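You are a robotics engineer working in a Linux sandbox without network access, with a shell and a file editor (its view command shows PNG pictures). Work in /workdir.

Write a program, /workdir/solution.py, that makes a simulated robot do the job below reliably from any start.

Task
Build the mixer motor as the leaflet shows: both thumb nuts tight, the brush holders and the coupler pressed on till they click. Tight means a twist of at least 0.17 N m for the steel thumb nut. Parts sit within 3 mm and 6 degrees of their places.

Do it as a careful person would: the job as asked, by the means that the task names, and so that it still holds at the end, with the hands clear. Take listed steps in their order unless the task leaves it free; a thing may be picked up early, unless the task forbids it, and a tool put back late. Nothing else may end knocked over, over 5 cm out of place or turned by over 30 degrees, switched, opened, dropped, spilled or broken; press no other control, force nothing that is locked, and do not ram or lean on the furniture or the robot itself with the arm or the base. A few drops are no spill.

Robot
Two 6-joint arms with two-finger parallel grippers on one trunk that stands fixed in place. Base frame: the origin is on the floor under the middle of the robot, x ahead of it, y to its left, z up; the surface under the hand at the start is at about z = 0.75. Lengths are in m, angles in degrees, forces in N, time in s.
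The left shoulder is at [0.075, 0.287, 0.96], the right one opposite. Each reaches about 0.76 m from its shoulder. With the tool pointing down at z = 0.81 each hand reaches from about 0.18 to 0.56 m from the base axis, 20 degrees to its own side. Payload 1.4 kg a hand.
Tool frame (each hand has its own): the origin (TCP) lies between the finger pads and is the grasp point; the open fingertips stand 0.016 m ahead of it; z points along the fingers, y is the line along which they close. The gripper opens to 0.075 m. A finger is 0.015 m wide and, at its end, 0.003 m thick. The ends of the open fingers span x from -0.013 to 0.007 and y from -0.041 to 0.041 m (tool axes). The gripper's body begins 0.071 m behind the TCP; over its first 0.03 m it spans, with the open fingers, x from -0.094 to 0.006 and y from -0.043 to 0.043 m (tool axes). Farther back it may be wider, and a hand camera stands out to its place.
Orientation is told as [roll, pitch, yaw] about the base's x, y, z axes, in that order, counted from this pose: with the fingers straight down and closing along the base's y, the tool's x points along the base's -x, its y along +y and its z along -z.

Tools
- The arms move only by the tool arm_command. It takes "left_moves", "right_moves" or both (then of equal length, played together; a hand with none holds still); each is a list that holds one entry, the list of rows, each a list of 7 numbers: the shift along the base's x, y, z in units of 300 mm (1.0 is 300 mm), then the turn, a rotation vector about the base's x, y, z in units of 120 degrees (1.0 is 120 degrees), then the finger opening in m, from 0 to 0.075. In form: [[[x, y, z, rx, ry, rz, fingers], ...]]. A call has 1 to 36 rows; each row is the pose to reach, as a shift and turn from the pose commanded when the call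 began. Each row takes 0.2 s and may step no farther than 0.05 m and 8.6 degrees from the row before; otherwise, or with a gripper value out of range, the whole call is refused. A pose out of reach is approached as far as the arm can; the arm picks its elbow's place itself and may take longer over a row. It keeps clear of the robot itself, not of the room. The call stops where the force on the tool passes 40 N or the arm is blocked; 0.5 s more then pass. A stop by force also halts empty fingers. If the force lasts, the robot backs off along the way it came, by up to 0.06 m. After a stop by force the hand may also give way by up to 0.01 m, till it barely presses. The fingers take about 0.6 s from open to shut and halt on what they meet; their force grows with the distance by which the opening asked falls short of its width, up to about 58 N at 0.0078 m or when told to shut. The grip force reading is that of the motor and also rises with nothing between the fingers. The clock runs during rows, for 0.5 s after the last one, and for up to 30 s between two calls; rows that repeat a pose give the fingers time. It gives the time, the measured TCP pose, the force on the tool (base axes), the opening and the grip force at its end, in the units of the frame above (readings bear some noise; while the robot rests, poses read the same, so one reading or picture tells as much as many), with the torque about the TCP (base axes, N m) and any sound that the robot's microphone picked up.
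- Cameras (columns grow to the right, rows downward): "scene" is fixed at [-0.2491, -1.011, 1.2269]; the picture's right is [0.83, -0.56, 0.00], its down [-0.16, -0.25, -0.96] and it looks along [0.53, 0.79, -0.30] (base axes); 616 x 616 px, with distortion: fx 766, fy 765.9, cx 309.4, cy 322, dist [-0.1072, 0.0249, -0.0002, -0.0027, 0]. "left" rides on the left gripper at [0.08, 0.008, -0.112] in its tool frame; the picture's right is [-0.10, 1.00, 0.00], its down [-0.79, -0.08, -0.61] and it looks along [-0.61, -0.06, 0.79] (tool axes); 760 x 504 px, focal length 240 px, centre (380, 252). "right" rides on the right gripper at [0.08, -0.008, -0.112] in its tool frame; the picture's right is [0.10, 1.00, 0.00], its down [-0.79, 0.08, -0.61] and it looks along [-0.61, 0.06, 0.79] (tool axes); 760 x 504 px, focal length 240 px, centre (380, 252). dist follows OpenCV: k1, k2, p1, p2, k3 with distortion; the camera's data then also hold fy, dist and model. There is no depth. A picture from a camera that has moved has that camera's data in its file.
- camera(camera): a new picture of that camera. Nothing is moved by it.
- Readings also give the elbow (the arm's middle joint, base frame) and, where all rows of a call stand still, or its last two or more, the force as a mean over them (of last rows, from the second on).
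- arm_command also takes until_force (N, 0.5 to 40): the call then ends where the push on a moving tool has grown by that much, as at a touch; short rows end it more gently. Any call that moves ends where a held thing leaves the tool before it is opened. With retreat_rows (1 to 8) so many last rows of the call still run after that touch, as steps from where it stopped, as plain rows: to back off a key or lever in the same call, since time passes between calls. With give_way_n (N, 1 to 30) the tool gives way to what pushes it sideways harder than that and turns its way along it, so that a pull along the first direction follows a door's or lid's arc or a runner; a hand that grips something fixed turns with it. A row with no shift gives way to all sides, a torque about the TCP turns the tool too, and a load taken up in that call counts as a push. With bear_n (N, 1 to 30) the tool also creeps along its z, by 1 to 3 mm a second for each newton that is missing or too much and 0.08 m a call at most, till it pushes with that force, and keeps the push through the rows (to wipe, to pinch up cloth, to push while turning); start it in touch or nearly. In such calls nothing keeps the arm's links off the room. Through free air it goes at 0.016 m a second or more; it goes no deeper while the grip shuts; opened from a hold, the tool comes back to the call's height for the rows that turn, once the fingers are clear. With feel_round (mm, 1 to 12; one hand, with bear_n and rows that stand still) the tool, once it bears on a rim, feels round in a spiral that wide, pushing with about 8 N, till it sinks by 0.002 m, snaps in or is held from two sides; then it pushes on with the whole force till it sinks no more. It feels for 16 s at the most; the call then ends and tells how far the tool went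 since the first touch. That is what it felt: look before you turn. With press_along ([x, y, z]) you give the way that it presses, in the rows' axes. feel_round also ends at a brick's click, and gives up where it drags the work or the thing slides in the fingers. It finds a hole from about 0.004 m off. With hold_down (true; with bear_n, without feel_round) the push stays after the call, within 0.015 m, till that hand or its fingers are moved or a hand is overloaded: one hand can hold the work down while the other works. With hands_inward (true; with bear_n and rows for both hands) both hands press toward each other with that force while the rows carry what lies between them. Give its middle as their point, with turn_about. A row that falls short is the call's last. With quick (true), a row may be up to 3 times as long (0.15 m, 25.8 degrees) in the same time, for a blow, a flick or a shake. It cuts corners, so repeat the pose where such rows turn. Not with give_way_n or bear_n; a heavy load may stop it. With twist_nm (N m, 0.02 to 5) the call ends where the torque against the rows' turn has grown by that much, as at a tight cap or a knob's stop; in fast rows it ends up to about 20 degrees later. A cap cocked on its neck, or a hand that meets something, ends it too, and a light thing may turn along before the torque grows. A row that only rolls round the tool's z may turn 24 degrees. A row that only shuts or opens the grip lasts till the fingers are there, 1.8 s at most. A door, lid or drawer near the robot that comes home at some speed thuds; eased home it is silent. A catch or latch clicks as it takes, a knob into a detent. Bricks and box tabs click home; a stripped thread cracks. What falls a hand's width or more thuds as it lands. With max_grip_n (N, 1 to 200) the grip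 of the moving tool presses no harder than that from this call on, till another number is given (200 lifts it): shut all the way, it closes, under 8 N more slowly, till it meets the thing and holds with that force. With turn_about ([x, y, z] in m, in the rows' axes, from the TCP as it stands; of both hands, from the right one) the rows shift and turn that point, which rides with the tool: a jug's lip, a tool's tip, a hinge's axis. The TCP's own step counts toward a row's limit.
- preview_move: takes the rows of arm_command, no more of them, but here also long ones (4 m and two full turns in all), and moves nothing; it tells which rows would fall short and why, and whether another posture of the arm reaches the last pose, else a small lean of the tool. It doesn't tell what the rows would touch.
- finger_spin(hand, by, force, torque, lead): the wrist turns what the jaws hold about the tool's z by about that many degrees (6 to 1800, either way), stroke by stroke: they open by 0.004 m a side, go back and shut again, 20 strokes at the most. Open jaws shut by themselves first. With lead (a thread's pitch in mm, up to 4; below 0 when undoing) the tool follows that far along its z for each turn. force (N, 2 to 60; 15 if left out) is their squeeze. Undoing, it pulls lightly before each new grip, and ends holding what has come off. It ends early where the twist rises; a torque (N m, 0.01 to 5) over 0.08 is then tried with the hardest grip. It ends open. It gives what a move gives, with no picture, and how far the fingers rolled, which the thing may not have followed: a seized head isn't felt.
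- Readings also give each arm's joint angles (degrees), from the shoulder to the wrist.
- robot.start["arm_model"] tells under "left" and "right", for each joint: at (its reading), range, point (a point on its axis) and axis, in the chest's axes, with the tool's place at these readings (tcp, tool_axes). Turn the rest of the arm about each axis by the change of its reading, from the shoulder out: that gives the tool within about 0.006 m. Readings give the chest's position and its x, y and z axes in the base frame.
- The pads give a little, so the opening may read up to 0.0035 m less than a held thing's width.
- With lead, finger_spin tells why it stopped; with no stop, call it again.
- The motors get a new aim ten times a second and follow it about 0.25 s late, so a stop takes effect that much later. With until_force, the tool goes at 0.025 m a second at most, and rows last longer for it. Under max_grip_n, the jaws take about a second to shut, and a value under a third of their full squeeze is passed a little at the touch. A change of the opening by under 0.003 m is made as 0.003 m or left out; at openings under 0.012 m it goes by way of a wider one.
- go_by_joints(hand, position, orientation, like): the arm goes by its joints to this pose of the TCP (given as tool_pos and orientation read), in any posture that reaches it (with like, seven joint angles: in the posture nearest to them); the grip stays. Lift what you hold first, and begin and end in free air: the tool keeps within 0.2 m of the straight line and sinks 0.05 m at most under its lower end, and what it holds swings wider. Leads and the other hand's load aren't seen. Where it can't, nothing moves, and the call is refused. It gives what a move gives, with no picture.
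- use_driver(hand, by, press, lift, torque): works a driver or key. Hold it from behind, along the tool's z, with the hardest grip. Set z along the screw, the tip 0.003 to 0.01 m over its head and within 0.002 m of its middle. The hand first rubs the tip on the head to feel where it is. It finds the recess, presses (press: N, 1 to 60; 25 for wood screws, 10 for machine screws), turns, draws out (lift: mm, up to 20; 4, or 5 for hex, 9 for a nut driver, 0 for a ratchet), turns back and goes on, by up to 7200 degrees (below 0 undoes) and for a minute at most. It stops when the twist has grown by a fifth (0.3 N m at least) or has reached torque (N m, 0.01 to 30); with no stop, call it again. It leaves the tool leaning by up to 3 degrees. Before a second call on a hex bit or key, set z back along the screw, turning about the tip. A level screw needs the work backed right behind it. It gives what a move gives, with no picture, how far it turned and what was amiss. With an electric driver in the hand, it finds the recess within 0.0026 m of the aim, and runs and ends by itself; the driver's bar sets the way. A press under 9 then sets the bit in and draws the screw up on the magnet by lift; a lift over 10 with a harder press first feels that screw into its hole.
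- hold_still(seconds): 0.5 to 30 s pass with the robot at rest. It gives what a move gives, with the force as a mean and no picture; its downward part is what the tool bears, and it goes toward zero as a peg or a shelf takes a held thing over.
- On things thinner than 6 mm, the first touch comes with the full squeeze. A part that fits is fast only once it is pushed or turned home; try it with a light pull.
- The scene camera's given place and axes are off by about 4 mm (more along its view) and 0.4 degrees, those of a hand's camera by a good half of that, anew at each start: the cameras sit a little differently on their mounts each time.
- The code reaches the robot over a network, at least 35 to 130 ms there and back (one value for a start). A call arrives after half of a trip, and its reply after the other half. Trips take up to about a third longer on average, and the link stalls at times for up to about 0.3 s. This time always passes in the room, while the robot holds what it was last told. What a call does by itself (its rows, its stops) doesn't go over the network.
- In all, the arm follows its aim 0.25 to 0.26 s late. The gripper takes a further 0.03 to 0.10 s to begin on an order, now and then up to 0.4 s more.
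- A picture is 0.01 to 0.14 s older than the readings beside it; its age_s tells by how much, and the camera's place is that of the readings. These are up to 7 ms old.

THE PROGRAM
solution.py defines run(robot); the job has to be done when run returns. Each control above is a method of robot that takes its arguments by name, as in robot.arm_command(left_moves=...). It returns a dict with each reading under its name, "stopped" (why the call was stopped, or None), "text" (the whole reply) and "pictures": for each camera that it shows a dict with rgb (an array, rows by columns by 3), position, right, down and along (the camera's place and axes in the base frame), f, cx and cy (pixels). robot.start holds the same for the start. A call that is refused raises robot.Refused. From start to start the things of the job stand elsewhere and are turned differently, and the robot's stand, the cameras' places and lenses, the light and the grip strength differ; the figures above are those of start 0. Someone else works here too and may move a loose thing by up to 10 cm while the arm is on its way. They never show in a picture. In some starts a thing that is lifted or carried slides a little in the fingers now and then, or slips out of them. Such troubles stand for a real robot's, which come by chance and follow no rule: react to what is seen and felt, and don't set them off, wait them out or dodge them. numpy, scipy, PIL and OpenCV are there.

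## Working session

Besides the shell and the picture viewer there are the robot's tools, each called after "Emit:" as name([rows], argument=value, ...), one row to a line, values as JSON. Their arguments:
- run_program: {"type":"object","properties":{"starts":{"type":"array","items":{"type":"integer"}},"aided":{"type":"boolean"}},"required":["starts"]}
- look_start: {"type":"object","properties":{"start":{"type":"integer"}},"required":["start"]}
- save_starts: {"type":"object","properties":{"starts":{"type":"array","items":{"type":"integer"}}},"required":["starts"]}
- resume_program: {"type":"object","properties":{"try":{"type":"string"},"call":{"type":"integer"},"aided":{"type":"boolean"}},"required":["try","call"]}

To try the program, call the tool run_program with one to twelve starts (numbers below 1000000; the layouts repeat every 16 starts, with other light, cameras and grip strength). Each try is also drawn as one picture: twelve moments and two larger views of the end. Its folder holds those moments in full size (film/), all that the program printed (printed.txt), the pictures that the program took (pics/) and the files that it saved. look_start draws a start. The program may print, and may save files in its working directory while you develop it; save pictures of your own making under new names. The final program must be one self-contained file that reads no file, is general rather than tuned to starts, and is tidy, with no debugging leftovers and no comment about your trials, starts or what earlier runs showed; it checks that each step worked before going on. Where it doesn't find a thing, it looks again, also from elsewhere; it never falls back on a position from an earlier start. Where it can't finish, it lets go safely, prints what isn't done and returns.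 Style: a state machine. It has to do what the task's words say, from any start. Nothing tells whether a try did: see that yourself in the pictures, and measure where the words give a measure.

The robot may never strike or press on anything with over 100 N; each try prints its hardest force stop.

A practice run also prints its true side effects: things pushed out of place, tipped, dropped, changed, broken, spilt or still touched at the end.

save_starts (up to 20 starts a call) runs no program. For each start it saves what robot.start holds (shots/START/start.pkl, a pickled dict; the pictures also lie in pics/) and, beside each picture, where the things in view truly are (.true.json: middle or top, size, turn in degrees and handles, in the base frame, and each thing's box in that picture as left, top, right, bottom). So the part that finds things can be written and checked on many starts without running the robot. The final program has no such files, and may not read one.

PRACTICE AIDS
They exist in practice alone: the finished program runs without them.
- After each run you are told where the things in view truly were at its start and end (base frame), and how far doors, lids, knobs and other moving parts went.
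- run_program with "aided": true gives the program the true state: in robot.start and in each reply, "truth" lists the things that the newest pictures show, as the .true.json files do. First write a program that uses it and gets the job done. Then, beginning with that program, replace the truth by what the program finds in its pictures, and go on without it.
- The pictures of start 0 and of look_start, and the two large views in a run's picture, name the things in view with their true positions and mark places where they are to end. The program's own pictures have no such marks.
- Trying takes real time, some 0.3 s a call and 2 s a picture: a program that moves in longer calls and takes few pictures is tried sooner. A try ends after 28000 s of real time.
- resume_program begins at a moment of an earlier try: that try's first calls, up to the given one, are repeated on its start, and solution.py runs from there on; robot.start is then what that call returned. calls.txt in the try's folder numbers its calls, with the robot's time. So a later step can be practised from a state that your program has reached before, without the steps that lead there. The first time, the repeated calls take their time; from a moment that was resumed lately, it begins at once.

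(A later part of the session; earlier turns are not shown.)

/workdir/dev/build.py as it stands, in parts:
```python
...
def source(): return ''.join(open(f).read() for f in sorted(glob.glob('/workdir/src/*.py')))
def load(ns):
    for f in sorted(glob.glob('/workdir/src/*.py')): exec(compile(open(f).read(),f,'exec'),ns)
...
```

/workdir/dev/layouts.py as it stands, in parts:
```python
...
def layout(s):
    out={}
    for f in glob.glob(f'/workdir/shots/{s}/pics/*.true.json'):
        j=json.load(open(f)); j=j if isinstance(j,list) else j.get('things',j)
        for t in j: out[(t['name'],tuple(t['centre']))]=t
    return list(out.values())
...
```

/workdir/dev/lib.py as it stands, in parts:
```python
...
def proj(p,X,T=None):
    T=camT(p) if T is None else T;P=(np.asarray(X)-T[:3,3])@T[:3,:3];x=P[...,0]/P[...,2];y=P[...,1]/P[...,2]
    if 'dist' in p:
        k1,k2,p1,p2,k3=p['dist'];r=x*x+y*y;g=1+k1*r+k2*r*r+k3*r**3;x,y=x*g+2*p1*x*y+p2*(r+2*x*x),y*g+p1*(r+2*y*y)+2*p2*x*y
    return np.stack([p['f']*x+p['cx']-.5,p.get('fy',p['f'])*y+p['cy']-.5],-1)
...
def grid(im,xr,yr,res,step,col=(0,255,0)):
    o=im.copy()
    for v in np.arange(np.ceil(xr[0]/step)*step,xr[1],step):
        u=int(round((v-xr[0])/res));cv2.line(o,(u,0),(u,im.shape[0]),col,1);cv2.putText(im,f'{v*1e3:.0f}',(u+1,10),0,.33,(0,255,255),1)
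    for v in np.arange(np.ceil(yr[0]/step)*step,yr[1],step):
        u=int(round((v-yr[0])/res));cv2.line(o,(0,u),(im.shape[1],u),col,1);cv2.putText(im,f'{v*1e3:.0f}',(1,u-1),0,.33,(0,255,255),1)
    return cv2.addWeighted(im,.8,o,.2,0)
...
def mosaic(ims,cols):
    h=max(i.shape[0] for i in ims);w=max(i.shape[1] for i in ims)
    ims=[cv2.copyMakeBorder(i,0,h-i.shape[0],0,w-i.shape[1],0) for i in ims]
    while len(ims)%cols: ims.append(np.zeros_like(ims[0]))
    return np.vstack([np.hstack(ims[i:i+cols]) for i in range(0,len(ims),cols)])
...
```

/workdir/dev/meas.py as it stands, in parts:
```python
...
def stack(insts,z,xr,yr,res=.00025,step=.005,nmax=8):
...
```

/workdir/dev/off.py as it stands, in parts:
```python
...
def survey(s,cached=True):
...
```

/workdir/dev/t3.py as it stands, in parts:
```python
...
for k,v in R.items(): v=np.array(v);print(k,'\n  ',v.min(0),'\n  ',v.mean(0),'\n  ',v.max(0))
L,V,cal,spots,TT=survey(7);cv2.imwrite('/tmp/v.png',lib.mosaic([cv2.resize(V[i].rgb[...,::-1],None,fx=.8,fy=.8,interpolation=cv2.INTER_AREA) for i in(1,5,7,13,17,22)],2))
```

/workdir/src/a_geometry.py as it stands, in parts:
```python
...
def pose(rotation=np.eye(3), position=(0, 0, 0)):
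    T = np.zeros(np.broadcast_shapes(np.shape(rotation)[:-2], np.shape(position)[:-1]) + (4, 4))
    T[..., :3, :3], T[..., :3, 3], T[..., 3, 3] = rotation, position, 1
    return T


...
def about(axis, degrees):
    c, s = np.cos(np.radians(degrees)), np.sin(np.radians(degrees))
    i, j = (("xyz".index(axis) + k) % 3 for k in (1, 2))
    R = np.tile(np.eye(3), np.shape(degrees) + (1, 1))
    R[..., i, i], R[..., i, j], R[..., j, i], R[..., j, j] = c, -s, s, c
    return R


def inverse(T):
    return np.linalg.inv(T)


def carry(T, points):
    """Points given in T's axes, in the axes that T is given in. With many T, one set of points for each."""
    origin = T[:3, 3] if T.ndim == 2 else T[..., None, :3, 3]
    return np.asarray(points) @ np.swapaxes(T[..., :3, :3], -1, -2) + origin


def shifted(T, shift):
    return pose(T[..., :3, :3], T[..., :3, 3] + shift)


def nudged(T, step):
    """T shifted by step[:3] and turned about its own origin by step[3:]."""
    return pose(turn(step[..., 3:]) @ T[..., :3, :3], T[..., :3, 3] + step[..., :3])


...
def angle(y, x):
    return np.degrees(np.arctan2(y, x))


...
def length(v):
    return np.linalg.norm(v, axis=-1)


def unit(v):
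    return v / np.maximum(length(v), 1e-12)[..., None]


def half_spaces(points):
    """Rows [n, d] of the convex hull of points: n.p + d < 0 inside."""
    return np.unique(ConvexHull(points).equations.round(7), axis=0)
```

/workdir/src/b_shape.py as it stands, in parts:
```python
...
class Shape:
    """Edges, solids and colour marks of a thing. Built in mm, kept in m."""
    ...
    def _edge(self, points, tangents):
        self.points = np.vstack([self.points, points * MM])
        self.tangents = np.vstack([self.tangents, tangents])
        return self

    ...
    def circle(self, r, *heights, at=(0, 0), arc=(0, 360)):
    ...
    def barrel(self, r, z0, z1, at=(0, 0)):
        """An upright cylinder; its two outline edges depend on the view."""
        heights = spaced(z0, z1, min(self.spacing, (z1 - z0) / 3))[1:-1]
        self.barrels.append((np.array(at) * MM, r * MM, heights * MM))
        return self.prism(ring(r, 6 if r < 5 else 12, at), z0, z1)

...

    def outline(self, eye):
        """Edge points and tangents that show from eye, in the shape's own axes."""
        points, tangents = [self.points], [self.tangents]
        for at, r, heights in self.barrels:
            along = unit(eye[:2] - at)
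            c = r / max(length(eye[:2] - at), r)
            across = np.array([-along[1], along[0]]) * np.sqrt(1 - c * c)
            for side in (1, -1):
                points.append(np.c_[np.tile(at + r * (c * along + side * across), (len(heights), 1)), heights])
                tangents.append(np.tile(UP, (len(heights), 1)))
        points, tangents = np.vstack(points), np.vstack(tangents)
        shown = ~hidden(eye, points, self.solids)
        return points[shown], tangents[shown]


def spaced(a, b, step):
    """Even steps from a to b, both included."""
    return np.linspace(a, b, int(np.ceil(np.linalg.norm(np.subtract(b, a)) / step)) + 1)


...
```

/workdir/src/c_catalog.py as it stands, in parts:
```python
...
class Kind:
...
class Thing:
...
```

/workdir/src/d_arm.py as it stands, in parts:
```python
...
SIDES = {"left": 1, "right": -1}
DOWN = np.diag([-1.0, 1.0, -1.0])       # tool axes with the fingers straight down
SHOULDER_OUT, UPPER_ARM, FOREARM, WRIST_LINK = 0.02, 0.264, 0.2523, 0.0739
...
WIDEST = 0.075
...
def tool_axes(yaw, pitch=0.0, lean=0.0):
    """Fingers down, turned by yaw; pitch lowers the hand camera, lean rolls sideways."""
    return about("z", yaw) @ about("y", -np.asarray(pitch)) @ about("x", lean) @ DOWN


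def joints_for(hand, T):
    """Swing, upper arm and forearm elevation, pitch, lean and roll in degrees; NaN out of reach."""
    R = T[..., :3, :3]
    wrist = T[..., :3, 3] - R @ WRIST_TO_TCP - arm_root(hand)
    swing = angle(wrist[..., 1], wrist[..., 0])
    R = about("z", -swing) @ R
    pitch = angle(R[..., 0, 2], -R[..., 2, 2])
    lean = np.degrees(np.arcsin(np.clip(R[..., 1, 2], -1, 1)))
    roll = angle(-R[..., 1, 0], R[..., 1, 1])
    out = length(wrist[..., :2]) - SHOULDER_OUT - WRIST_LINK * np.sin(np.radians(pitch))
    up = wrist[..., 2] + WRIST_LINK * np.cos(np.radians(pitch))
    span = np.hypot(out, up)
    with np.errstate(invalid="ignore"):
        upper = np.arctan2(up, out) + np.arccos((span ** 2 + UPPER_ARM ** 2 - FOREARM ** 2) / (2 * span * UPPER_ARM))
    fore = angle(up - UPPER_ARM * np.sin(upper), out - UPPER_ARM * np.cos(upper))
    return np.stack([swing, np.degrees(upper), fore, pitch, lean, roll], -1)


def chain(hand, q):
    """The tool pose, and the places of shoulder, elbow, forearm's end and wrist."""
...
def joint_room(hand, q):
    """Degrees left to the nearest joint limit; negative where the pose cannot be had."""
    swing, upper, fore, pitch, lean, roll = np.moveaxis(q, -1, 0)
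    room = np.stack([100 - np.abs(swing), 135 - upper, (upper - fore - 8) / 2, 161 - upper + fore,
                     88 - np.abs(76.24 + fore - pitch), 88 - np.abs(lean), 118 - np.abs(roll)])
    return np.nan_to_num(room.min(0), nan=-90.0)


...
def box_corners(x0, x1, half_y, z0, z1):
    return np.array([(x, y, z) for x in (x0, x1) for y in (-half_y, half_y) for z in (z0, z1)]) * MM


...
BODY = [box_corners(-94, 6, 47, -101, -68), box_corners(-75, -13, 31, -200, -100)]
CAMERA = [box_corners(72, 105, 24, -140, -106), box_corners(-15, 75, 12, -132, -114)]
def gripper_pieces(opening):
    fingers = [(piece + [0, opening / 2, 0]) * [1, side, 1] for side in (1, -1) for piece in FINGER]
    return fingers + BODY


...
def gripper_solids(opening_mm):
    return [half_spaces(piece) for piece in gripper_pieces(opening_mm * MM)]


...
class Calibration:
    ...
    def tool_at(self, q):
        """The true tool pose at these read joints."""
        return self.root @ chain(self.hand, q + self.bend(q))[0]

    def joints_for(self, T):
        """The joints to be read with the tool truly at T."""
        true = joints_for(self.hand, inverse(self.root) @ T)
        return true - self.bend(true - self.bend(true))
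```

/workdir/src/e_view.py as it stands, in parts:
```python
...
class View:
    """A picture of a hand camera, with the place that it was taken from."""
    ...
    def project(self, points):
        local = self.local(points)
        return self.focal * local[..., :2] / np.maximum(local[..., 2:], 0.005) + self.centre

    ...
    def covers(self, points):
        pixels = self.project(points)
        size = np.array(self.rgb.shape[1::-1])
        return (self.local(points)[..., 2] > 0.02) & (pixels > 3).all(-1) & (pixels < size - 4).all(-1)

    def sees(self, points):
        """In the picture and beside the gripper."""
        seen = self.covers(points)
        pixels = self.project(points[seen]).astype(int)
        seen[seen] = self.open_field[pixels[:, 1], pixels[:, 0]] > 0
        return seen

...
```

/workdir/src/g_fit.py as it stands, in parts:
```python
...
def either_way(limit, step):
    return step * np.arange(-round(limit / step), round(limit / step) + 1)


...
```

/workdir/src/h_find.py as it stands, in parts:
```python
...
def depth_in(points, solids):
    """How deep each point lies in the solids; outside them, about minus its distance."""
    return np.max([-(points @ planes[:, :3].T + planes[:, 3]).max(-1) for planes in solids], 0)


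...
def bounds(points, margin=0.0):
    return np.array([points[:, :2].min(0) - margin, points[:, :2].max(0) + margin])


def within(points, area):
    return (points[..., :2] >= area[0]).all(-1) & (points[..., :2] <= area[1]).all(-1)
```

```bash
cd /workdir; python3 - <<'EOF'
s=open('src/b_shape.py').read()
s=s.replace("""        self.barrels.append((np.array(at) * MM, r * MM, heights * MM))
""","""        self.barrels.append((np.array([[*at, z] for z in heights]) * MM, r * MM))
""")
old=s[s.index("        for at, r, heights in self.barrels:"):s.index("        points, tangents = np.vstack(points), np.vstack(tangents)")]
s=s.replace(old,"""        for centres, r in self.barrels:
            axis = unit(centres[-1] - centres[0])
            across = np.cross(axis, eye - centres[0])
            c = r / max(length(across), r)
            for side in (1, -1):
                points.append(centres + r * (c * np.cross(unit(across), axis) + side * np.sqrt(1 - c * c) * unit(across)))
                tangents.append(np.tile(axis, (len(centres), 1)))
""")
s=s.replace('''    def outline(self, eye):''','''    def join(self, other, T):
        """Takes in another shape, placed at T."""
        self._edge(carry(T, other.points) / MM, other.tangents @ T[:3, :3].T)
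        self.skin = np.vstack([self.skin, carry(T, other.skin)])
        self.barrels += [(carry(T, centres), r) for centres, r in other.barrels]
        self.solids += [planes @ inverse(T) for planes in other.solids]
        return self

    def outline(self, eye):''')
open('src/b_shape.py','w').write(s)

s=open('src/d_arm.py').read()
s=s.replace('''    with np.errstate(invalid="ignore"):
        upper = np.arctan2(up, out) + np.arccos((span ** 2 + UPPER_ARM ** 2 - FOREARM ** 2) / (2 * span * UPPER_ARM))
''','''    fold = (span ** 2 + UPPER_ARM ** 2 - FOREARM ** 2) / (2 * span * UPPER_ARM)
    upper = np.arctan2(up, out) + np.arccos(np.clip(fold, -1, 1))
''').replace("in degrees; NaN out of reach.","in degrees. Out of reach, the arm is stretched.").replace("    return np.nan_to_num(room.min(0), nan=-90.0)","    return room.min(0)")
open('src/d_arm.py','w').write(s)
EOF
cat > src/i_hand.py <<'EOF'


# ---------------------------------------------------------------- moving a hand

ROW_UNITS = np.r_[np.full(3, 0.3), np.full(3, np.radians(120))]
ROW_TURN = np.radians(7)
MAX_ROWS = 36


class Setback(Exception):
    """Something did not go as meant; the job goes on from a fresh look."""


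def rows_needed(step, pace):
    return np.maximum(length(step[..., :3]) / pace, length(step[..., 3:]) / ROW_TURN)


def straight(start, end, pace):
    """Poses, one a row, on the straight line to end."""
    step = gap(start, end)
    count = int(rows_needed(step, pace)) + 1
    return nudged(start, step * np.arange(1, count + 1)[:, None] / count)


def swing(hand, start, end, pace):
    """Joint angles, one set a row, on the way between two postures; the ends are eased."""
    way = np.linspace(start, end, 41)
    tools = chain(hand, way)[0]
    effort = np.r_[0, np.cumsum(rows_needed(gap(tools[:-1], tools[1:]), pace) + 1e-6)]
    marks = np.linspace(0, effort[-1], int(effort[-1] + 0.5) + 2)[1:]
    marks = np.insert(marks, -1, marks[-1] - marks[0] / 4)
    return start + np.interp(marks, effort, np.linspace(0, 1, 41))[:, None] * (end - start)


class Hand:
    """One arm: what it reads, what it was told, and what it holds."""

    def __init__(self, robot, name, calibrations):
        self.robot, self.name, self.calibrations = robot, name, calibrations
        self.note(robot.start)
        self.command, self.opening = self.read, min(self.width, WIDEST)
        self.lag = np.zeros(6)      # the command leads the reading by this step
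        self.load = None            # the held thing, with its pose in the tool's axes

    def note(self, reply):
        turned = Rotation.from_euler("xyz", reply[f"{self.name}_orientation"], degrees=True)
        self.read = pose(turned.as_matrix() @ DOWN, reply[f"{self.name}_tool_pos"])
        self.joints = joints_for(self.name, self.read)
        self.width, self.force = reply[f"{self.name}_width"], np.array(reply[f"{self.name}_wrist_force"])
        self.stopped, self.text = reply.get("stopped"), reply.get("text", "")

    @property
    def calibration(self):
        return self.calibrations[self.name]

    @property
    def tool(self):
        """Where the tool truly is."""
        return self.calibration.tool_at(self.joints)

    @property
    def held(self):
        return Thing(self.load.kind, self.tool @ self.load.pose)

    def as_read(self, T):
        return chain(self.name, self.calibration.joints_for(T))[0]

    def look(self):
        picture = self.robot.camera(camera=self.name)["pictures"][self.name]
        return View(picture, self.calibration, self.joints, float(np.clip(self.width, 0, WIDEST)))

    def send(self, commands, **options):
        """Plays commanded poses, one a row. Tells whether they all ran."""
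        while len(commands):
            steps = gap(self.command, commands[:MAX_ROWS])
            count = max(1, np.cumprod(length(steps[:, 3:]) < np.radians(120)).sum())
            rows = np.c_[steps[:count] / ROW_UNITS, np.full(count, self.opening)]
            self.note(self.robot.arm_command(**{f"{self.name}_moves": [rows.tolist()]}, **options))
            if self.stopped:
                self.forget_command()
                return False
            self.command, commands = commands[count - 1], commands[count:]
        return True

    def forget_command(self):
        """After a stop the robot takes the place it has reached as its command."""
        self.command, self.lag = self.read, np.zeros(6)

    def move_freely(self, commands):
        if not self.send(commands):
            raise Setback(f"the {self.name} hand was stopped: {self.stopped}")
        self.lag = gap(self.read, self.command)
        if length(self.lag[:3]) > 0.03:
            self.forget_command()
            raise Setback(f"the {self.name} hand fell short")

    def follow(self, postures, pace=0.04):
        """Goes through free air by way of these joint angles."""
        legs = zip([joints_for(self.name, self.command)] + postures, postures)
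        self.move_freely(chain(self.name, np.vstack([swing(self.name, a, b, pace) for a, b in legs]))[0])

    def glide(self, T, pace=0.015):
        """Goes straight through free air, making up for the lag."""
        self.move_freely(straight(self.command, nudged(self.as_read(T), self.lag), pace))

    def arrive(self, T, tolerance=0.7 * MM, tries=3):
        for _ in range(tries):
            self.glide(T)
            miss = gap(self.tool, T)
            if length(miss[:3]) < tolerance and length(miss[3:]) < np.radians(0.8):
                break

    def set_fingers(self, opening, rows=1, **options):
        self.opening = float(np.clip(opening, 0, WIDEST))
        self.send(np.array([self.command] * rows), **options)
EOF
cat > src/j_world.py <<'EOF'


# ---------------------------------------------------------------- the room as the robot knows it

FAR = 0.03      # clearances are measured up to this
SHELF = half_spaces(np.array([(x, y, z) for x in (-0.3, 0.17) for y in (-0.5, 0.5) for z in (0.8, 0.9)]))
WRIST = box_corners(-84, -4, 40, -280, -200)


def leaning_plane(spots):
    """x = a + b * y + c * height of the leaflet's face, and the spots on it."""
    terms = np.c_[np.ones(len(spots)), spots[:, 1], spots[:, 2] - BENCH]
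    samples = np.random.default_rng(0).integers(len(spots), size=(300, 3))
    planes = (np.linalg.pinv(terms[samples]) @ spots[samples, :1])[..., 0]
    on_plane = np.abs(planes @ terms.T - spots[:, 0]) < 4 * MM
    on_plane = on_plane[np.argmax(on_plane.sum(1) * (np.abs(planes[:, 1]) < 0.6) * (np.abs(planes[:, 2]) < 1))]
    return np.linalg.lstsq(terms[on_plane], spots[on_plane, 0], rcond=None)[0], on_plane


def clutter_cloud(spots, things):
    """Points on whatever else stands on the bench: the leaflet, a guard line beside it, and other spots."""
    skins = np.vstack([thing.skin for thing in things])
    spots = spots[(spots[:, 2] > BENCH + 0.012) & (spots[:, 2] < BENCH + 0.4) & within(spots, np.array([[0.2, -0.8], [0.95, 0.8]]))]
    spots = spots[cKDTree(skins[:, :2]).query(spots[:, :2])[0] > 0.02]
    clouds = [np.zeros((0, 3))]
    if len(spots) > 40:
        (a, b, c), on_plane = leaning_plane(spots)
        low, high = np.percentile(spots[on_plane, 1], [1, 99]) + [-0.04, 0.04]
        y, z = (grid.ravel() for grid in np.meshgrid(spaced(low, high, 0.012), spaced(0, 0.35, 0.012)))
        clouds.append(np.c_[a + b * y + c * z, y, BENCH + z])
        y, z = (grid.ravel() for grid in np.meshgrid(spaced(-0.6, 0.6, 0.015), spaced(0, 0.11, 0.015)))
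        clouds.append(np.c_[a + b * y + np.where(z > 0.03, 0.02, 0), y, BENCH + z][(y > high) | (z < 0.03)])
        spots = spots[~on_plane & (spots[:, 0] < a + b * spots[:, 1] + 0.06)]
    backed = cKDTree(spots).query(spots, 3)[0][:, -1] < 0.03
    clouds += [spaced(spot * [1, 1, 0] + BENCH * UP, spot, 0.012) for spot in spots[backed]]
    return np.vstack(clouds)


class Bulk:
    """The gripper, with what it holds, as convex pieces in the tool's axes."""

    def __init__(self, opening, load=None):
        pieces = gripper_pieces(opening) + CAMERA + [WRIST] + ([load.skin] if load else [])
        solids = gripper_solids(round(opening / MM)) + [half_spaces(piece) for piece in pieces[len(BODY) + 4:]]
        self.planes = np.vstack(solids).astype(np.float32)
        self.firsts = np.cumsum([0] + [len(planes) for planes in solids[:-1]])
        self.corners = np.vstack(pieces)
        self.box = self.corners.min(0) - FAR, self.corners.max(0) + FAR

    def clearance(self, tools, cloud):
        """For each tool pose, the distance to the nearest point of the cloud or to the robot's own shelf."""
        corners = carry(tools, self.corners)
        result = np.minimum(-depth_in(corners, [SHELF]).max(1), FAR)
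        cloud = cloud[((cloud > corners.min((0, 1)) - FAR) & (cloud < corners.max((0, 1)) + FAR)).all(1)]
        for i, T in enumerate(tools):
            local = (cloud - T[:3, 3]) @ T[:3, :3]
            local = local[((local > self.box[0]) & (local < self.box[1])).all(1)].astype(np.float32)
            if len(local):
                outside = np.maximum.reduceat(self.planes[:, :3] @ local.T + self.planes[:, 3:], self.firsts)
                result[i] = min(result[i], outside.min())
        return result

    def height(self, tools, behind=np.inf):
        """How far the lowest corner is above the bench; only those with the tool's z under behind count."""
        return (tools[..., 2, :3] @ self.corners[self.corners[:, 2] < behind].T).min(-1) + tools[..., 2, 3] - BENCH


class World:
    """The loose parts, the motor as far as it is built, and what else is in the way."""

    def __init__(self, things, spots):
        self.things = [thing for thing in things if thing.kind is not FRAME]
        self.motor = next(thing for thing in things if thing.kind is FRAME)
        self.fitted = []        # things with their poses in the frame's axes
        self.clutter = clutter_cloud(spots, things)
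        self.area = bounds(np.array([thing.middle for thing in things]))      # surely on the bench

    def everything(self, without=None):
        return [thing for thing in self.things + [self.motor] if thing is not without]

    def cloud(self, without=None):
        return np.vstack([thing.skin for thing in self.everything(without)] + [self.clutter])

    def rebuild(self):
        shape = Shape(2.5).join(FRAME.shape, np.eye(4))
        for part in self.fitted:
            shape.join(part.kind.shape, part.pose)
        self.motor.kind = Kind("motor", shape, STUD_TOP, period=180)

    def free_spots(self, radius, reserved):
        """Places on the bench with room for a thing of this radius and the fingers, and how much room."""
        spots = np.stack(np.meshgrid(*(spaced(a, b, 0.015) for a, b in self.area.T)), -1).reshape(-1, 2)
        room = cKDTree(np.vstack([self.cloud()[:, :2], reserved])).query(spots)[0] - radius
        return spots[room > 0.018], room[room > 0.018]


def raised(hand, q, height):
    """A posture near q with the tool at least this high, drawn in as far as the reach demands."""
    T = chain(hand, q)[0]
    inward = -about("z", q[0])[:, 0] * np.arange(0, 0.3, 0.01)[:, None]
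    position = T[:3, 3] + max(0, height - T[2, 3]) * UP + inward
    eased = tool_axes(q[0], np.clip(q[3], 5, 35), q[4] / 2) @ about("z", -q[5])
    postures = joints_for(hand, np.stack([pose(R, position) for R in (T[:3, :3], eased)], 1).reshape(-1, 4, 4))
    detour = np.add.outer(length(inward), [0, 0.04]).ravel()
    return postures[np.argmin(detour + (joint_room(hand, postures) < 3))]


def route(hand, goal, cloud, bulk):
    """Postures that take the hand to the goal (true joint angles) with the most room, going no higher than needed."""
    start = joints_for(hand, hand_pose(hand)) if False else None
    return start
EOF
python3 - <<'EOF'
s=open('/workdir/src/j_world.py').read()
s=s[:s.index('def route(')]+'''def route(hand, start, end, cloud, bulk):
    """Tool poses by which the hand gets from start to end with room to spare, going no higher than it must."""
    ends = joints_for(hand, np.array([start, end]))
    heights = (0.83, 0.87, 0.91, 0.95, 1.0)
    plans = [[]] + [[raised(hand, q, z) for q in ends] for z in heights]
    plans += [[raised(hand, ends[0], a), raised(hand, ends.mean(0), 1.02), raised(hand, ends[1], b)]
              for a in heights[::2] for b in heights[::2]]
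    best = -np.inf, None
    for plan in plans:
        postures = [ends[0]] + plan + [ends[1]]
        tools = chain(hand, np.vstack([ends[:1]] + [swing(hand, a, b, 0.015) for a, b in zip(postures, postures[1:])]))[0]
        room = np.minimum(bulk.clearance(tools, cloud), bulk.height(tools))
        gone = np.r_[0, np.cumsum(length(np.diff(tools[:, :3, 3], axis=0)))]
        needed = np.minimum(0.024, np.minimum(room[0] + 0.15 * gone, room[-1] + 0.15 * (gone[-1] - gone)))
        best = max(best, ((room - needed).min(), postures[1:]), key=lambda pair: pair[0])
        if best[0] > -2 * MM:
            break
    if best[0] < -0.016:
        raise Setback(f"the {hand} hand has no free way")
    return chain(hand, np.array(best[1]))[0]
'''
open('/workdir/src/j_world.py','w').write(s)
EOF
cat > src/k_plan.py <<'EOF'


# ---------------------------------------------------------------- choosing grasps

@dataclass(frozen=True)
class Pinch:
    """A way to hold a part, in mm: the point on its axis that is gripped, and how far ahead of the TCP that lies."""
    height: float
    depth: float
    width: float
    turn: float = 0         # 0: the fingers close along the part's y; 90: along its x
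    steepest: float = 56    # degrees by which the tool may be pitched against the part's axis
    cost: float = 0


PINCHES = {
    BEARING: [Pinch(7.5, 13, 26), Pinch(6, 12.5, 26, cost=1.0)],
    HOLDER: [Pinch(17, 11, 15.6, turn=90, steepest=32), Pinch(16, 12, 30, cost=1.0)],
    BRASS: [Pinch(29, 8, 14), Pinch(21, 12, 14, cost=1.0)],
    STATOR: [Pinch(17, 4, 56, steepest=44)],
    ARMATURE: [Pinch(100, 0, 8), Pinch(85, 6, 8, cost=1.0)],
    BLUE: [Pinch(13, 9, 14), Pinch(11, 12, 14, cost=1.0)],
    BRIDGE: [Pinch(5, 13, 38, steepest=44), Pinch(6.5, 13, 38, steepest=44, cost=1.0)],
    NUT: [Pinch(9.5, 11, 25)],
    FAN: [Pinch(11, 10, 54, steepest=44)],
    COUPLER: [Pinch(10, 10, 30)],
}
PICK_GAP, RELEASE_GAP = 9 * MM, 5 * MM      # between an open finger and the part
REGRASP_COST = 4.0


@dataclass(eq=False)
class Grasp:
    pinch: Pinch
    pitch: float

    @property
    def width(self):
        return self.pinch.width * MM

    @property
    def tool(self):
        """The tool's pose in the part's axes."""
        R = tool_axes(self.pinch.turn, self.pitch)
        return pose(R, (self.pinch.height * UP - R @ [0.5, 0, self.pinch.depth]) * MM)


@lru_cache(maxsize=None)
def grasps_of(kind):
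    return [Grasp(pinch, pitch) for pinch in PINCHES[kind] for pitch in either_way(pinch.steepest, 4)]


def symmetries(kind, T):
    """The turns that leave the part, lying as at T, as it is."""
    if kind.period:
        yaws = np.arange(0, 360, kind.period)
    elif abs(T[2, 2]) > 0.9:
        yaws = np.arange(0, 360, 15)
    else:
        yaws = angle(T[2, 1], T[2, 0]) + np.array([0, 180])
    turns = pose(about("z", yaws))
    flipped = pose(about("y", 180), 2 * kind.middle)
    return np.vstack([turns, turns @ flipped]) if kind.reversible and abs(T[2, 2]) < 0.9 else turns


def shortfall(value, least, ample):
    """A cost that is 0 from ample on, 2 at least, and endless under that."""
    return np.where(value < least, np.inf, 2 * np.clip((ample - value) / (ample - least), 0, 1) ** 2)


class Placement:
    """One pose of a part, and what each grasp of each hand costs there."""

    def __init__(self, thing, rise, gap, least_room, cloud):
        self.thing, self.gap, self.least_room, self.cloud = thing, gap, least_room, cloud
        self.grasps = grasps_of(thing.kind)
        self.tools = thing.pose @ symmetries(thing.kind, thing.pose)[:, None] @ np.array([g.tool for g in self.grasps])
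        tilt = np.degrees(np.arccos(np.clip(-self.tools[..., 2, 2], -1, 1)))
        bulk = bulk_at(40)
        cost = ((tilt / 28) ** 2 + [grasp.pinch.cost / 2 for grasp in self.grasps]
                + shortfall(bulk.height(self.tools), 0, 1.5 * MM) + shortfall(bulk.height(self.tools, 0), 3 * MM, 12 * MM))
        self.costs = np.array([cost + reach_cost(hand, self.tools, rise) for hand in SIDES])
        self.checked = False

    def check(self):
        """Adds the cost of what is in the way."""
        for pinch in PINCHES[self.thing.kind]:
            open_ = np.isfinite(self.costs).any(0) & [grasp.pinch == pinch for grasp in self.grasps]
            if open_.any():
                room = np.minimum(*(bulk_at(round(pinch.width + 2 * gap / MM)).clearance(self.tools[open_], self.cloud)
                                    for gap in (0, self.gap)))
                self.costs[:, open_] += shortfall(room, self.least_room, self.least_room + 9 * MM)
        self.checked = True
        return self

    @property
    def best(self):
        """The least cost of each hand and grasp."""
        return self.costs.min(1).ravel()

    def tool_for(self, choice, near=None):
        """The best tool pose for this hand and grasp; of much the same ones, that with the least turn from near."""
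        hand, grasp = divmod(choice, len(self.grasps))
        tools, costs = self.tools[:, grasp], self.costs[hand, :, grasp]
        return tools[np.argmin(costs + (0 if near is None else 0.15 * length(gap(near, tools)[:, 3:])))]


@lru_cache(maxsize=None)
def bulk_at(opening_mm):
    return Bulk(min(opening_mm * MM, WIDEST))


def reach_cost(hand, tools, rise):
    low, high = (joints_for(hand, shifted(tools, lift * UP)) for lift in (0, rise))
    room = np.minimum(joint_room(hand, low), joint_room(hand, high) + 1.5)
    return shortfall(room, 5, 16) + 0.1 * (low[..., 5] / 90) ** 2


@dataclass
class Move:
    """One carry: from where the thing is to a stop on the bench or to its seat."""
    hand: str
    grasp: Grasp
    source: Placement
    target: Placement
    choice: int
    cost: float


def plan_move(source, goals, stops):
    """The first carry of the cheapest way to one of the goals, by way of two stops at the most."""
    source.check()
    while True:
        ends = np.array([goal.best for goal in goals])
        ways = [(source.best + ends).min(1)]
        chains = [[goals[np.argmin(ways[0])]]]
        if ways[0].min() > REGRASP_COST + 1 and stops:
            chains += stop_chains(source, goals, stops)
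        cost, best = min(((chain_cost([source] + way), way) for way in chains), key=lambda pair: pair[0])
        if not np.isfinite(cost):
            return None
        unchecked = [placement for placement in best if not placement.checked]
        if not unchecked:
            choice = int(np.argmin(source.best + best[0].best))
            hand, grasp = divmod(choice, len(source.grasps))
            return Move(list(SIDES)[hand], source.grasps[grasp], source, best[0], choice, cost)
        for placement in unchecked:
            placement.check()


def chain_cost(placements):
    return sum((a.best + b.best).min() + REGRASP_COST for a, b in zip(placements, placements[1:])) - REGRASP_COST


def stop_chains(source, goals, stops):
    """The cheapest way by one stop, and the cheapest by two."""
    at_stop = np.array([stop.best for stop in stops])
    to_stop = (source.best + at_stop).min(1)
    onward = np.array([(goal.best + at_stop).min(1) for goal in goals])
    from_stop, goal = onward.min(0), onward.argmin(0)
    only = np.argmin(to_stop + from_stop)
    arrive, leave = to_stop[:, None] + at_stop, from_stop[:, None] + at_stop
    between = np.argmin(arrive.min(0) + leave.min(0))
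    first, second = np.argmin(arrive[:, between]), np.argmin(leave[:, between])
    return [[stops[only], goals[goal[only]]], [stops[first], stops[second], goals[goal[second]]]]
EOF
cd dev; cat > t6.py <<'EOF'
from off import *
s=7;L,V,cal,spots,TT=survey(s);W=World(TT,spots);print(len(W.clutter),len(W.cloud()),W.area)
for t in W.things:
    if t.kind is BOARD: continue
    t0=time.time();p=Placement(t,.04,PICK_GAP,3*MM,W.cloud(t));t1=time.time();p.check();t2=time.time();c=int(np.argmin(p.best));g=p.grasps[c%len(p.grasps)]
    T=p.tool_for(c);h=list(SIDES)[c//len(p.grasps)]
    try: r=route(h,pose(tool_axes(SIDES[h]*30),[.24,SIDES[h]*.45,1.0]),shifted(T,.04*UP),W.cloud(),Bulk(.04))[:,:3,3]
    except Setback as e: r=e
    print(t.kind.name,t.middle,h,g.pitch,p.best.min().round(2),joints_for(h,T).round(0),round(t1-t0,3),round(t2-t1,3),round(time.time()-t2,3),len(r))
EOF
python3 t6.py
```

```text
1469 4829 [[ 0.2  -0.47]
 [ 0.45  0.31]]
bearing [0.4  0.31 0.76] left 0 0.04 [  9.  55. -41.   0.   0.  59.] 0.006 0.099 0.012 1
bearing [0.45 0.12 0.76] left 16 0.37 [-25.  48. -34.  14.   7.  27.] 0.004 0.22 0.017 3
brass pillar [0.31 0.07 0.77] left 0 0.0 [-43.  54. -35.   0.   0.   4.] 0.004 0.424 0.012 1
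blue pillar [ 0.29 -0.35  0.76] right 0 0.0 [-12.  68. -50.   0.   0.   4.] 0.004 0.168 0.011 1
brass pillar [ 0.45 -0.32  0.77] right 0 0.0 [ -2.  43. -27.   0.   0.   7.] 0.004 0.267 0.012 1
blue pillar [ 0.34 -0.27  0.76] right 0 0.0 [  5.  61. -45.   0.   0.  -3.] 0.004 0.373 0.012 1
stator [0.34 0.14 0.77] left 0 0.02 [-24.  57. -42.   0.   0.  41.] 0.002 0.007 0.012 1
armature [ 0.31 -0.2   0.81] right 0 0.0 [ 21.  74. -29.   0.   0.  -5.] 0.004 0.122 0.016 3
bridge [ 0.21 -0.03  0.76] right -24 2.0 [ 56.  34. -34. -23.   5. -12.] 0.002 0.009 0.032 3
fan [0.2  0.13 0.76] left -44 inf [-57.  31. -47. -44.   6.  -6.] 0.002 0.044 0.013 1
brush holder [ 0.45 -0.25  0.76] left -32 inf [-38. -17. -17. -90. -85.  90.] 0.002 0.0 0.123 3
thumb nut [ 0.45 -0.19  0.76] right 12 0.67 [ 15.  49. -35.  12.  -2. -10.] 0.002 0.139 0.013 1
brush holder [ 0.31 -0.47  0.76] right -56 2.02 [-26.  74. -59.  27. -22. -37.] 0.002 0.003 0.01 1
thumb nut [ 0.25 -0.23  0.76] right -8 0.22 [   2.   83.  -60.    2.    8. -103.] 0.002 0.132 0.053 1
coupler [0.43 0.18 0.76] left 0 0.04 [-24.  46. -33.   0.   0. -54.] 0.003 0.106 0.012 1
```

```bash
cd /workdir/dev; cat > t4.py <<'EOF'
from off import *
L,V,cal,spots,TT=survey(7)
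B=np.array([(x,y,z) for x in(-.1,.17) for y in(-.4,.4) for z in(.84,.89)])
def edges(x1,y1,z0,z1):
    P=[]
    for z in(z0,z1): P+=[spaced(np.array([x1,-y1,z]),np.array([x1,y1,z]),.01)]+[spaced(np.array([-.1,y,z]),np.array([x1,y,z]),.01) for y in(-y1,y1)]
    return np.vstack(P)
E=edges(.17,.4,.84,.89);ims=[]
for v in sorted(V,key=lambda v:-v.sees(E).sum())[:3]:
    im=np.clip(v.rgb[...,::-1]*1.6,0,255).astype(np.uint8).copy()
    for u in v.project(E[v.covers(E)]): cv2.circle(im,tuple(u.astype(int)),1,(0,255,0),-1)
    ims.append(im)
p=[l for l in L if l['cam']=='scene'][0]['pic'];im=np.clip(p['rgb'][...,::-1]*1.6,0,255).astype(np.uint8).copy()
for u in lib.proj(p,E): cv2.circle(im,tuple(u.astype(int)),1,(0,255,0),-1)
cv2.imwrite('/tmp/v.png',lib.mosaic(ims+[im],2))
EOF
python3 t4.py
```

```text
(no output)
```

View /tmp/v.png

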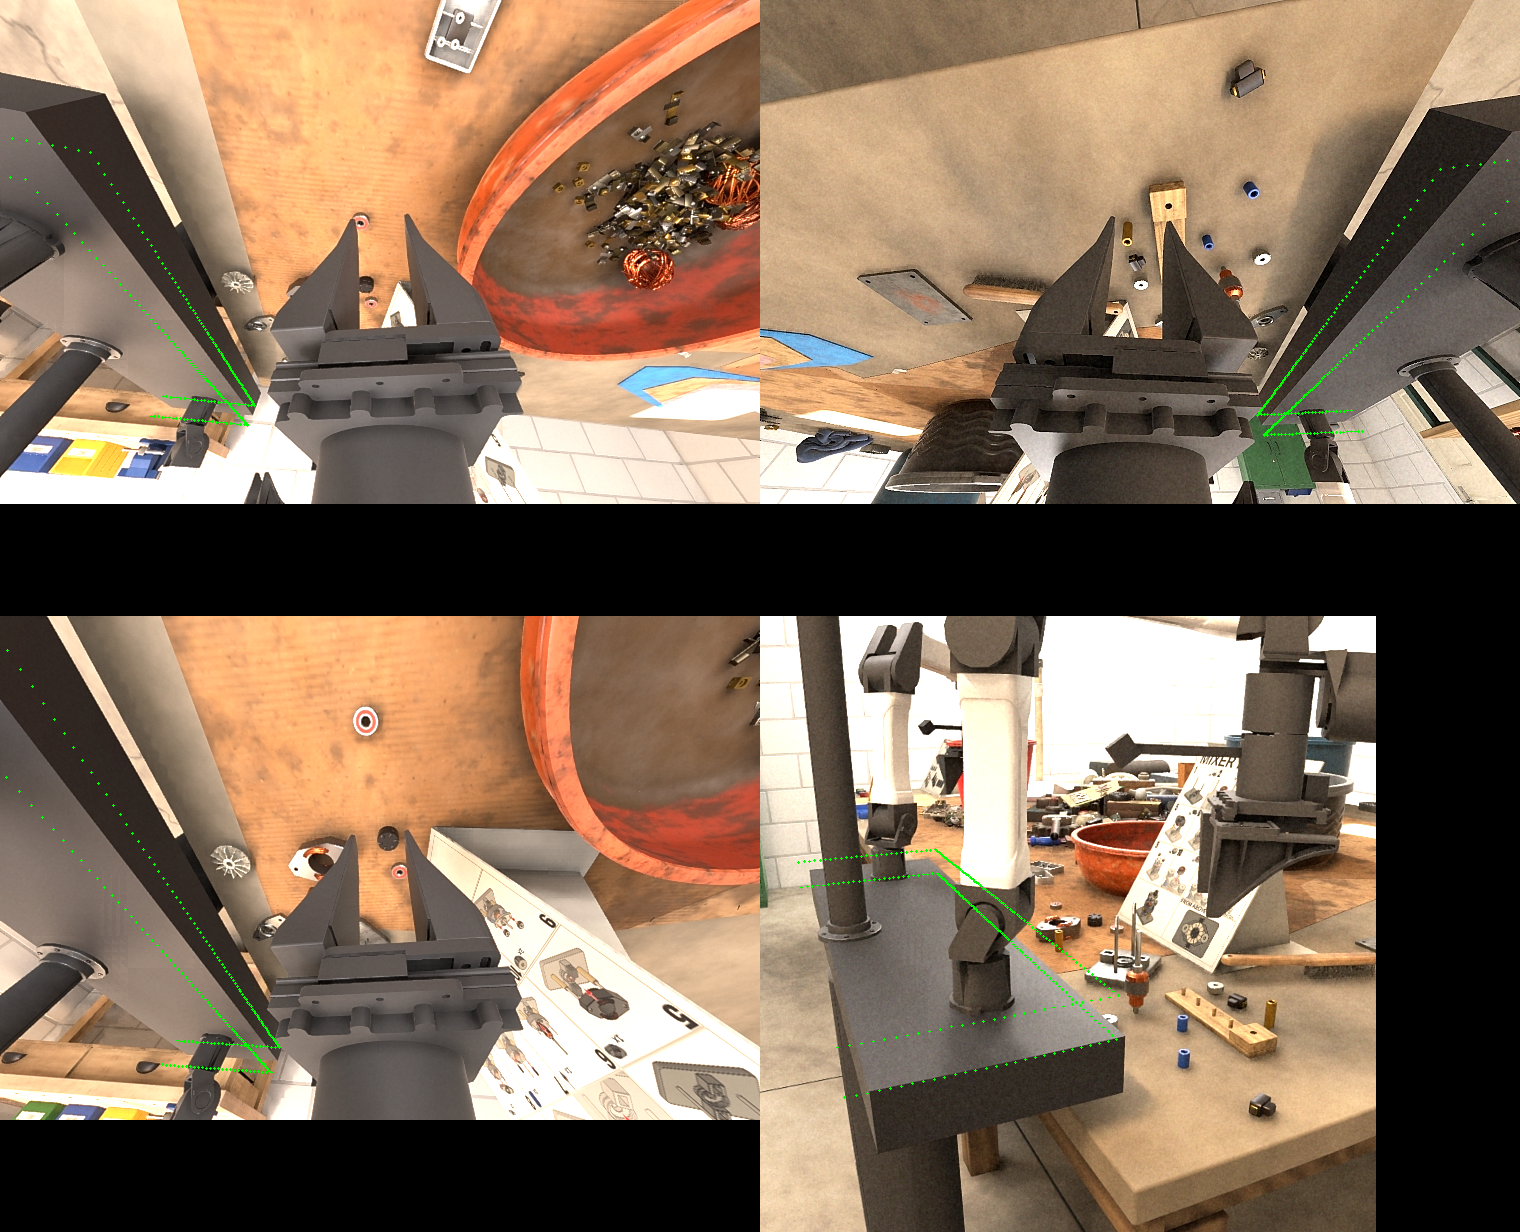

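```bash
cd /workdir/dev; cat >> t4.py <<'EOF'
vs=sorted(V,key=lambda v:-v.sees(E).sum())[:3]
from scipy.optimize import least_squares
for a,b,c in[((40,92),(746,131),(363,421)),((103,94),(670,108),(363,475))]:
    r=least_squares(lambda X:np.r_[vs[0].project(X*[1,-1,1])-a,vs[1].project(X)-b,lib.proj(p,X)-c],[.17,-.4,.84]);print(r.x*1e3,r.fun)
EOF
python3 t4.py; python3 - <<'EOF'
import sys;sys.path.insert(0,'/workdir/dev')
from layouts import layout
import numpy as np
for s in range(16):
    t=layout(s);t=t if isinstance(t,list) else list(t.values());c=np.array([x['centre'] for x in t]);i=c[:,0].argmin();f=[x for x in t if x['name']=='motor frame']
    print(s,len(t),t[i]['name'],c[i][:2],c[:,0].max(),c[:,1].min(),c[:,1].max(),f and (f[0]['centre'][:2],f[0]['yaw']))
EOF
```

```text
[ 163.95 -437.11  851.85] [-6.75 13.95 -2.34 -6.17  6.57  9.84]
[ 163.02 -433.74  796.85] [-0.23  0.86  1.26  1.91  2.21  2.78]
0 16 short blue pillar [ 0.314 -0.271] 0.593 -0.36 0.377 ([0.485, 0.047], -96.0)
1 16 cooling fan [0.341 0.041] 0.619 -0.398 0.382 ([0.529, -0.022], 167.0)
2 16 ball bearing [ 0.234 -0.092] 0.495 -0.356 0.374 ([0.41, 0.037], -96.0)
3 16 long brass pillar [ 0.279 -0.122] 0.565 -0.413 0.321 ([0.455, -0.031], -84.0)
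4 16 stator [ 0.358 -0.116] 0.611 -0.342 0.281 ([0.505, -0.095], 88.0)
5 16 long brass pillar [0.373 0.001] 0.656 -0.277 0.483 ([0.56, 0.125], -179.0)
6 16 brush holder [ 0.374 -0.248] 0.644 -0.257 0.414 ([0.601, 0.037], 94.0)
7 16 cooling fan [0.196 0.13 ] 0.454 -0.473 0.313 ([0.367, -0.063], 41.0)
8 16 ball bearing [0.275 0.144] 0.551 -0.343 0.394 ([0.457, 0.093], -1.0)
9 16 short blue pillar [ 0.34  -0.064] 0.615 -0.365 0.395 ([0.525, -0.003], 180.0)
10 16 armature [ 0.341 -0.265] 0.624 -0.451 0.242 ([0.524, -0.036], -95.0)
11 16 bearing bridge [ 0.279 -0.151] 0.574 -0.422 0.221 ([0.502, -0.035], 82.0)
12 16 steel thumb nut [ 0.336 -0.008] 0.59 -0.341 0.303 ([0.516, 0.033], -153.0)
13 16 stator [0.208 0.166] 0.51 -0.328 0.326 ([0.419, 0.102], -96.0)
14 16 long brass pillar [0.342 0.038] 0.616 -0.312 0.451 ([0.495, 0.077], 29.0)
15 16 brush holder [0.272 0.058] 0.55 -0.221 0.453 ([0.28, -0.198], -135.0)
```

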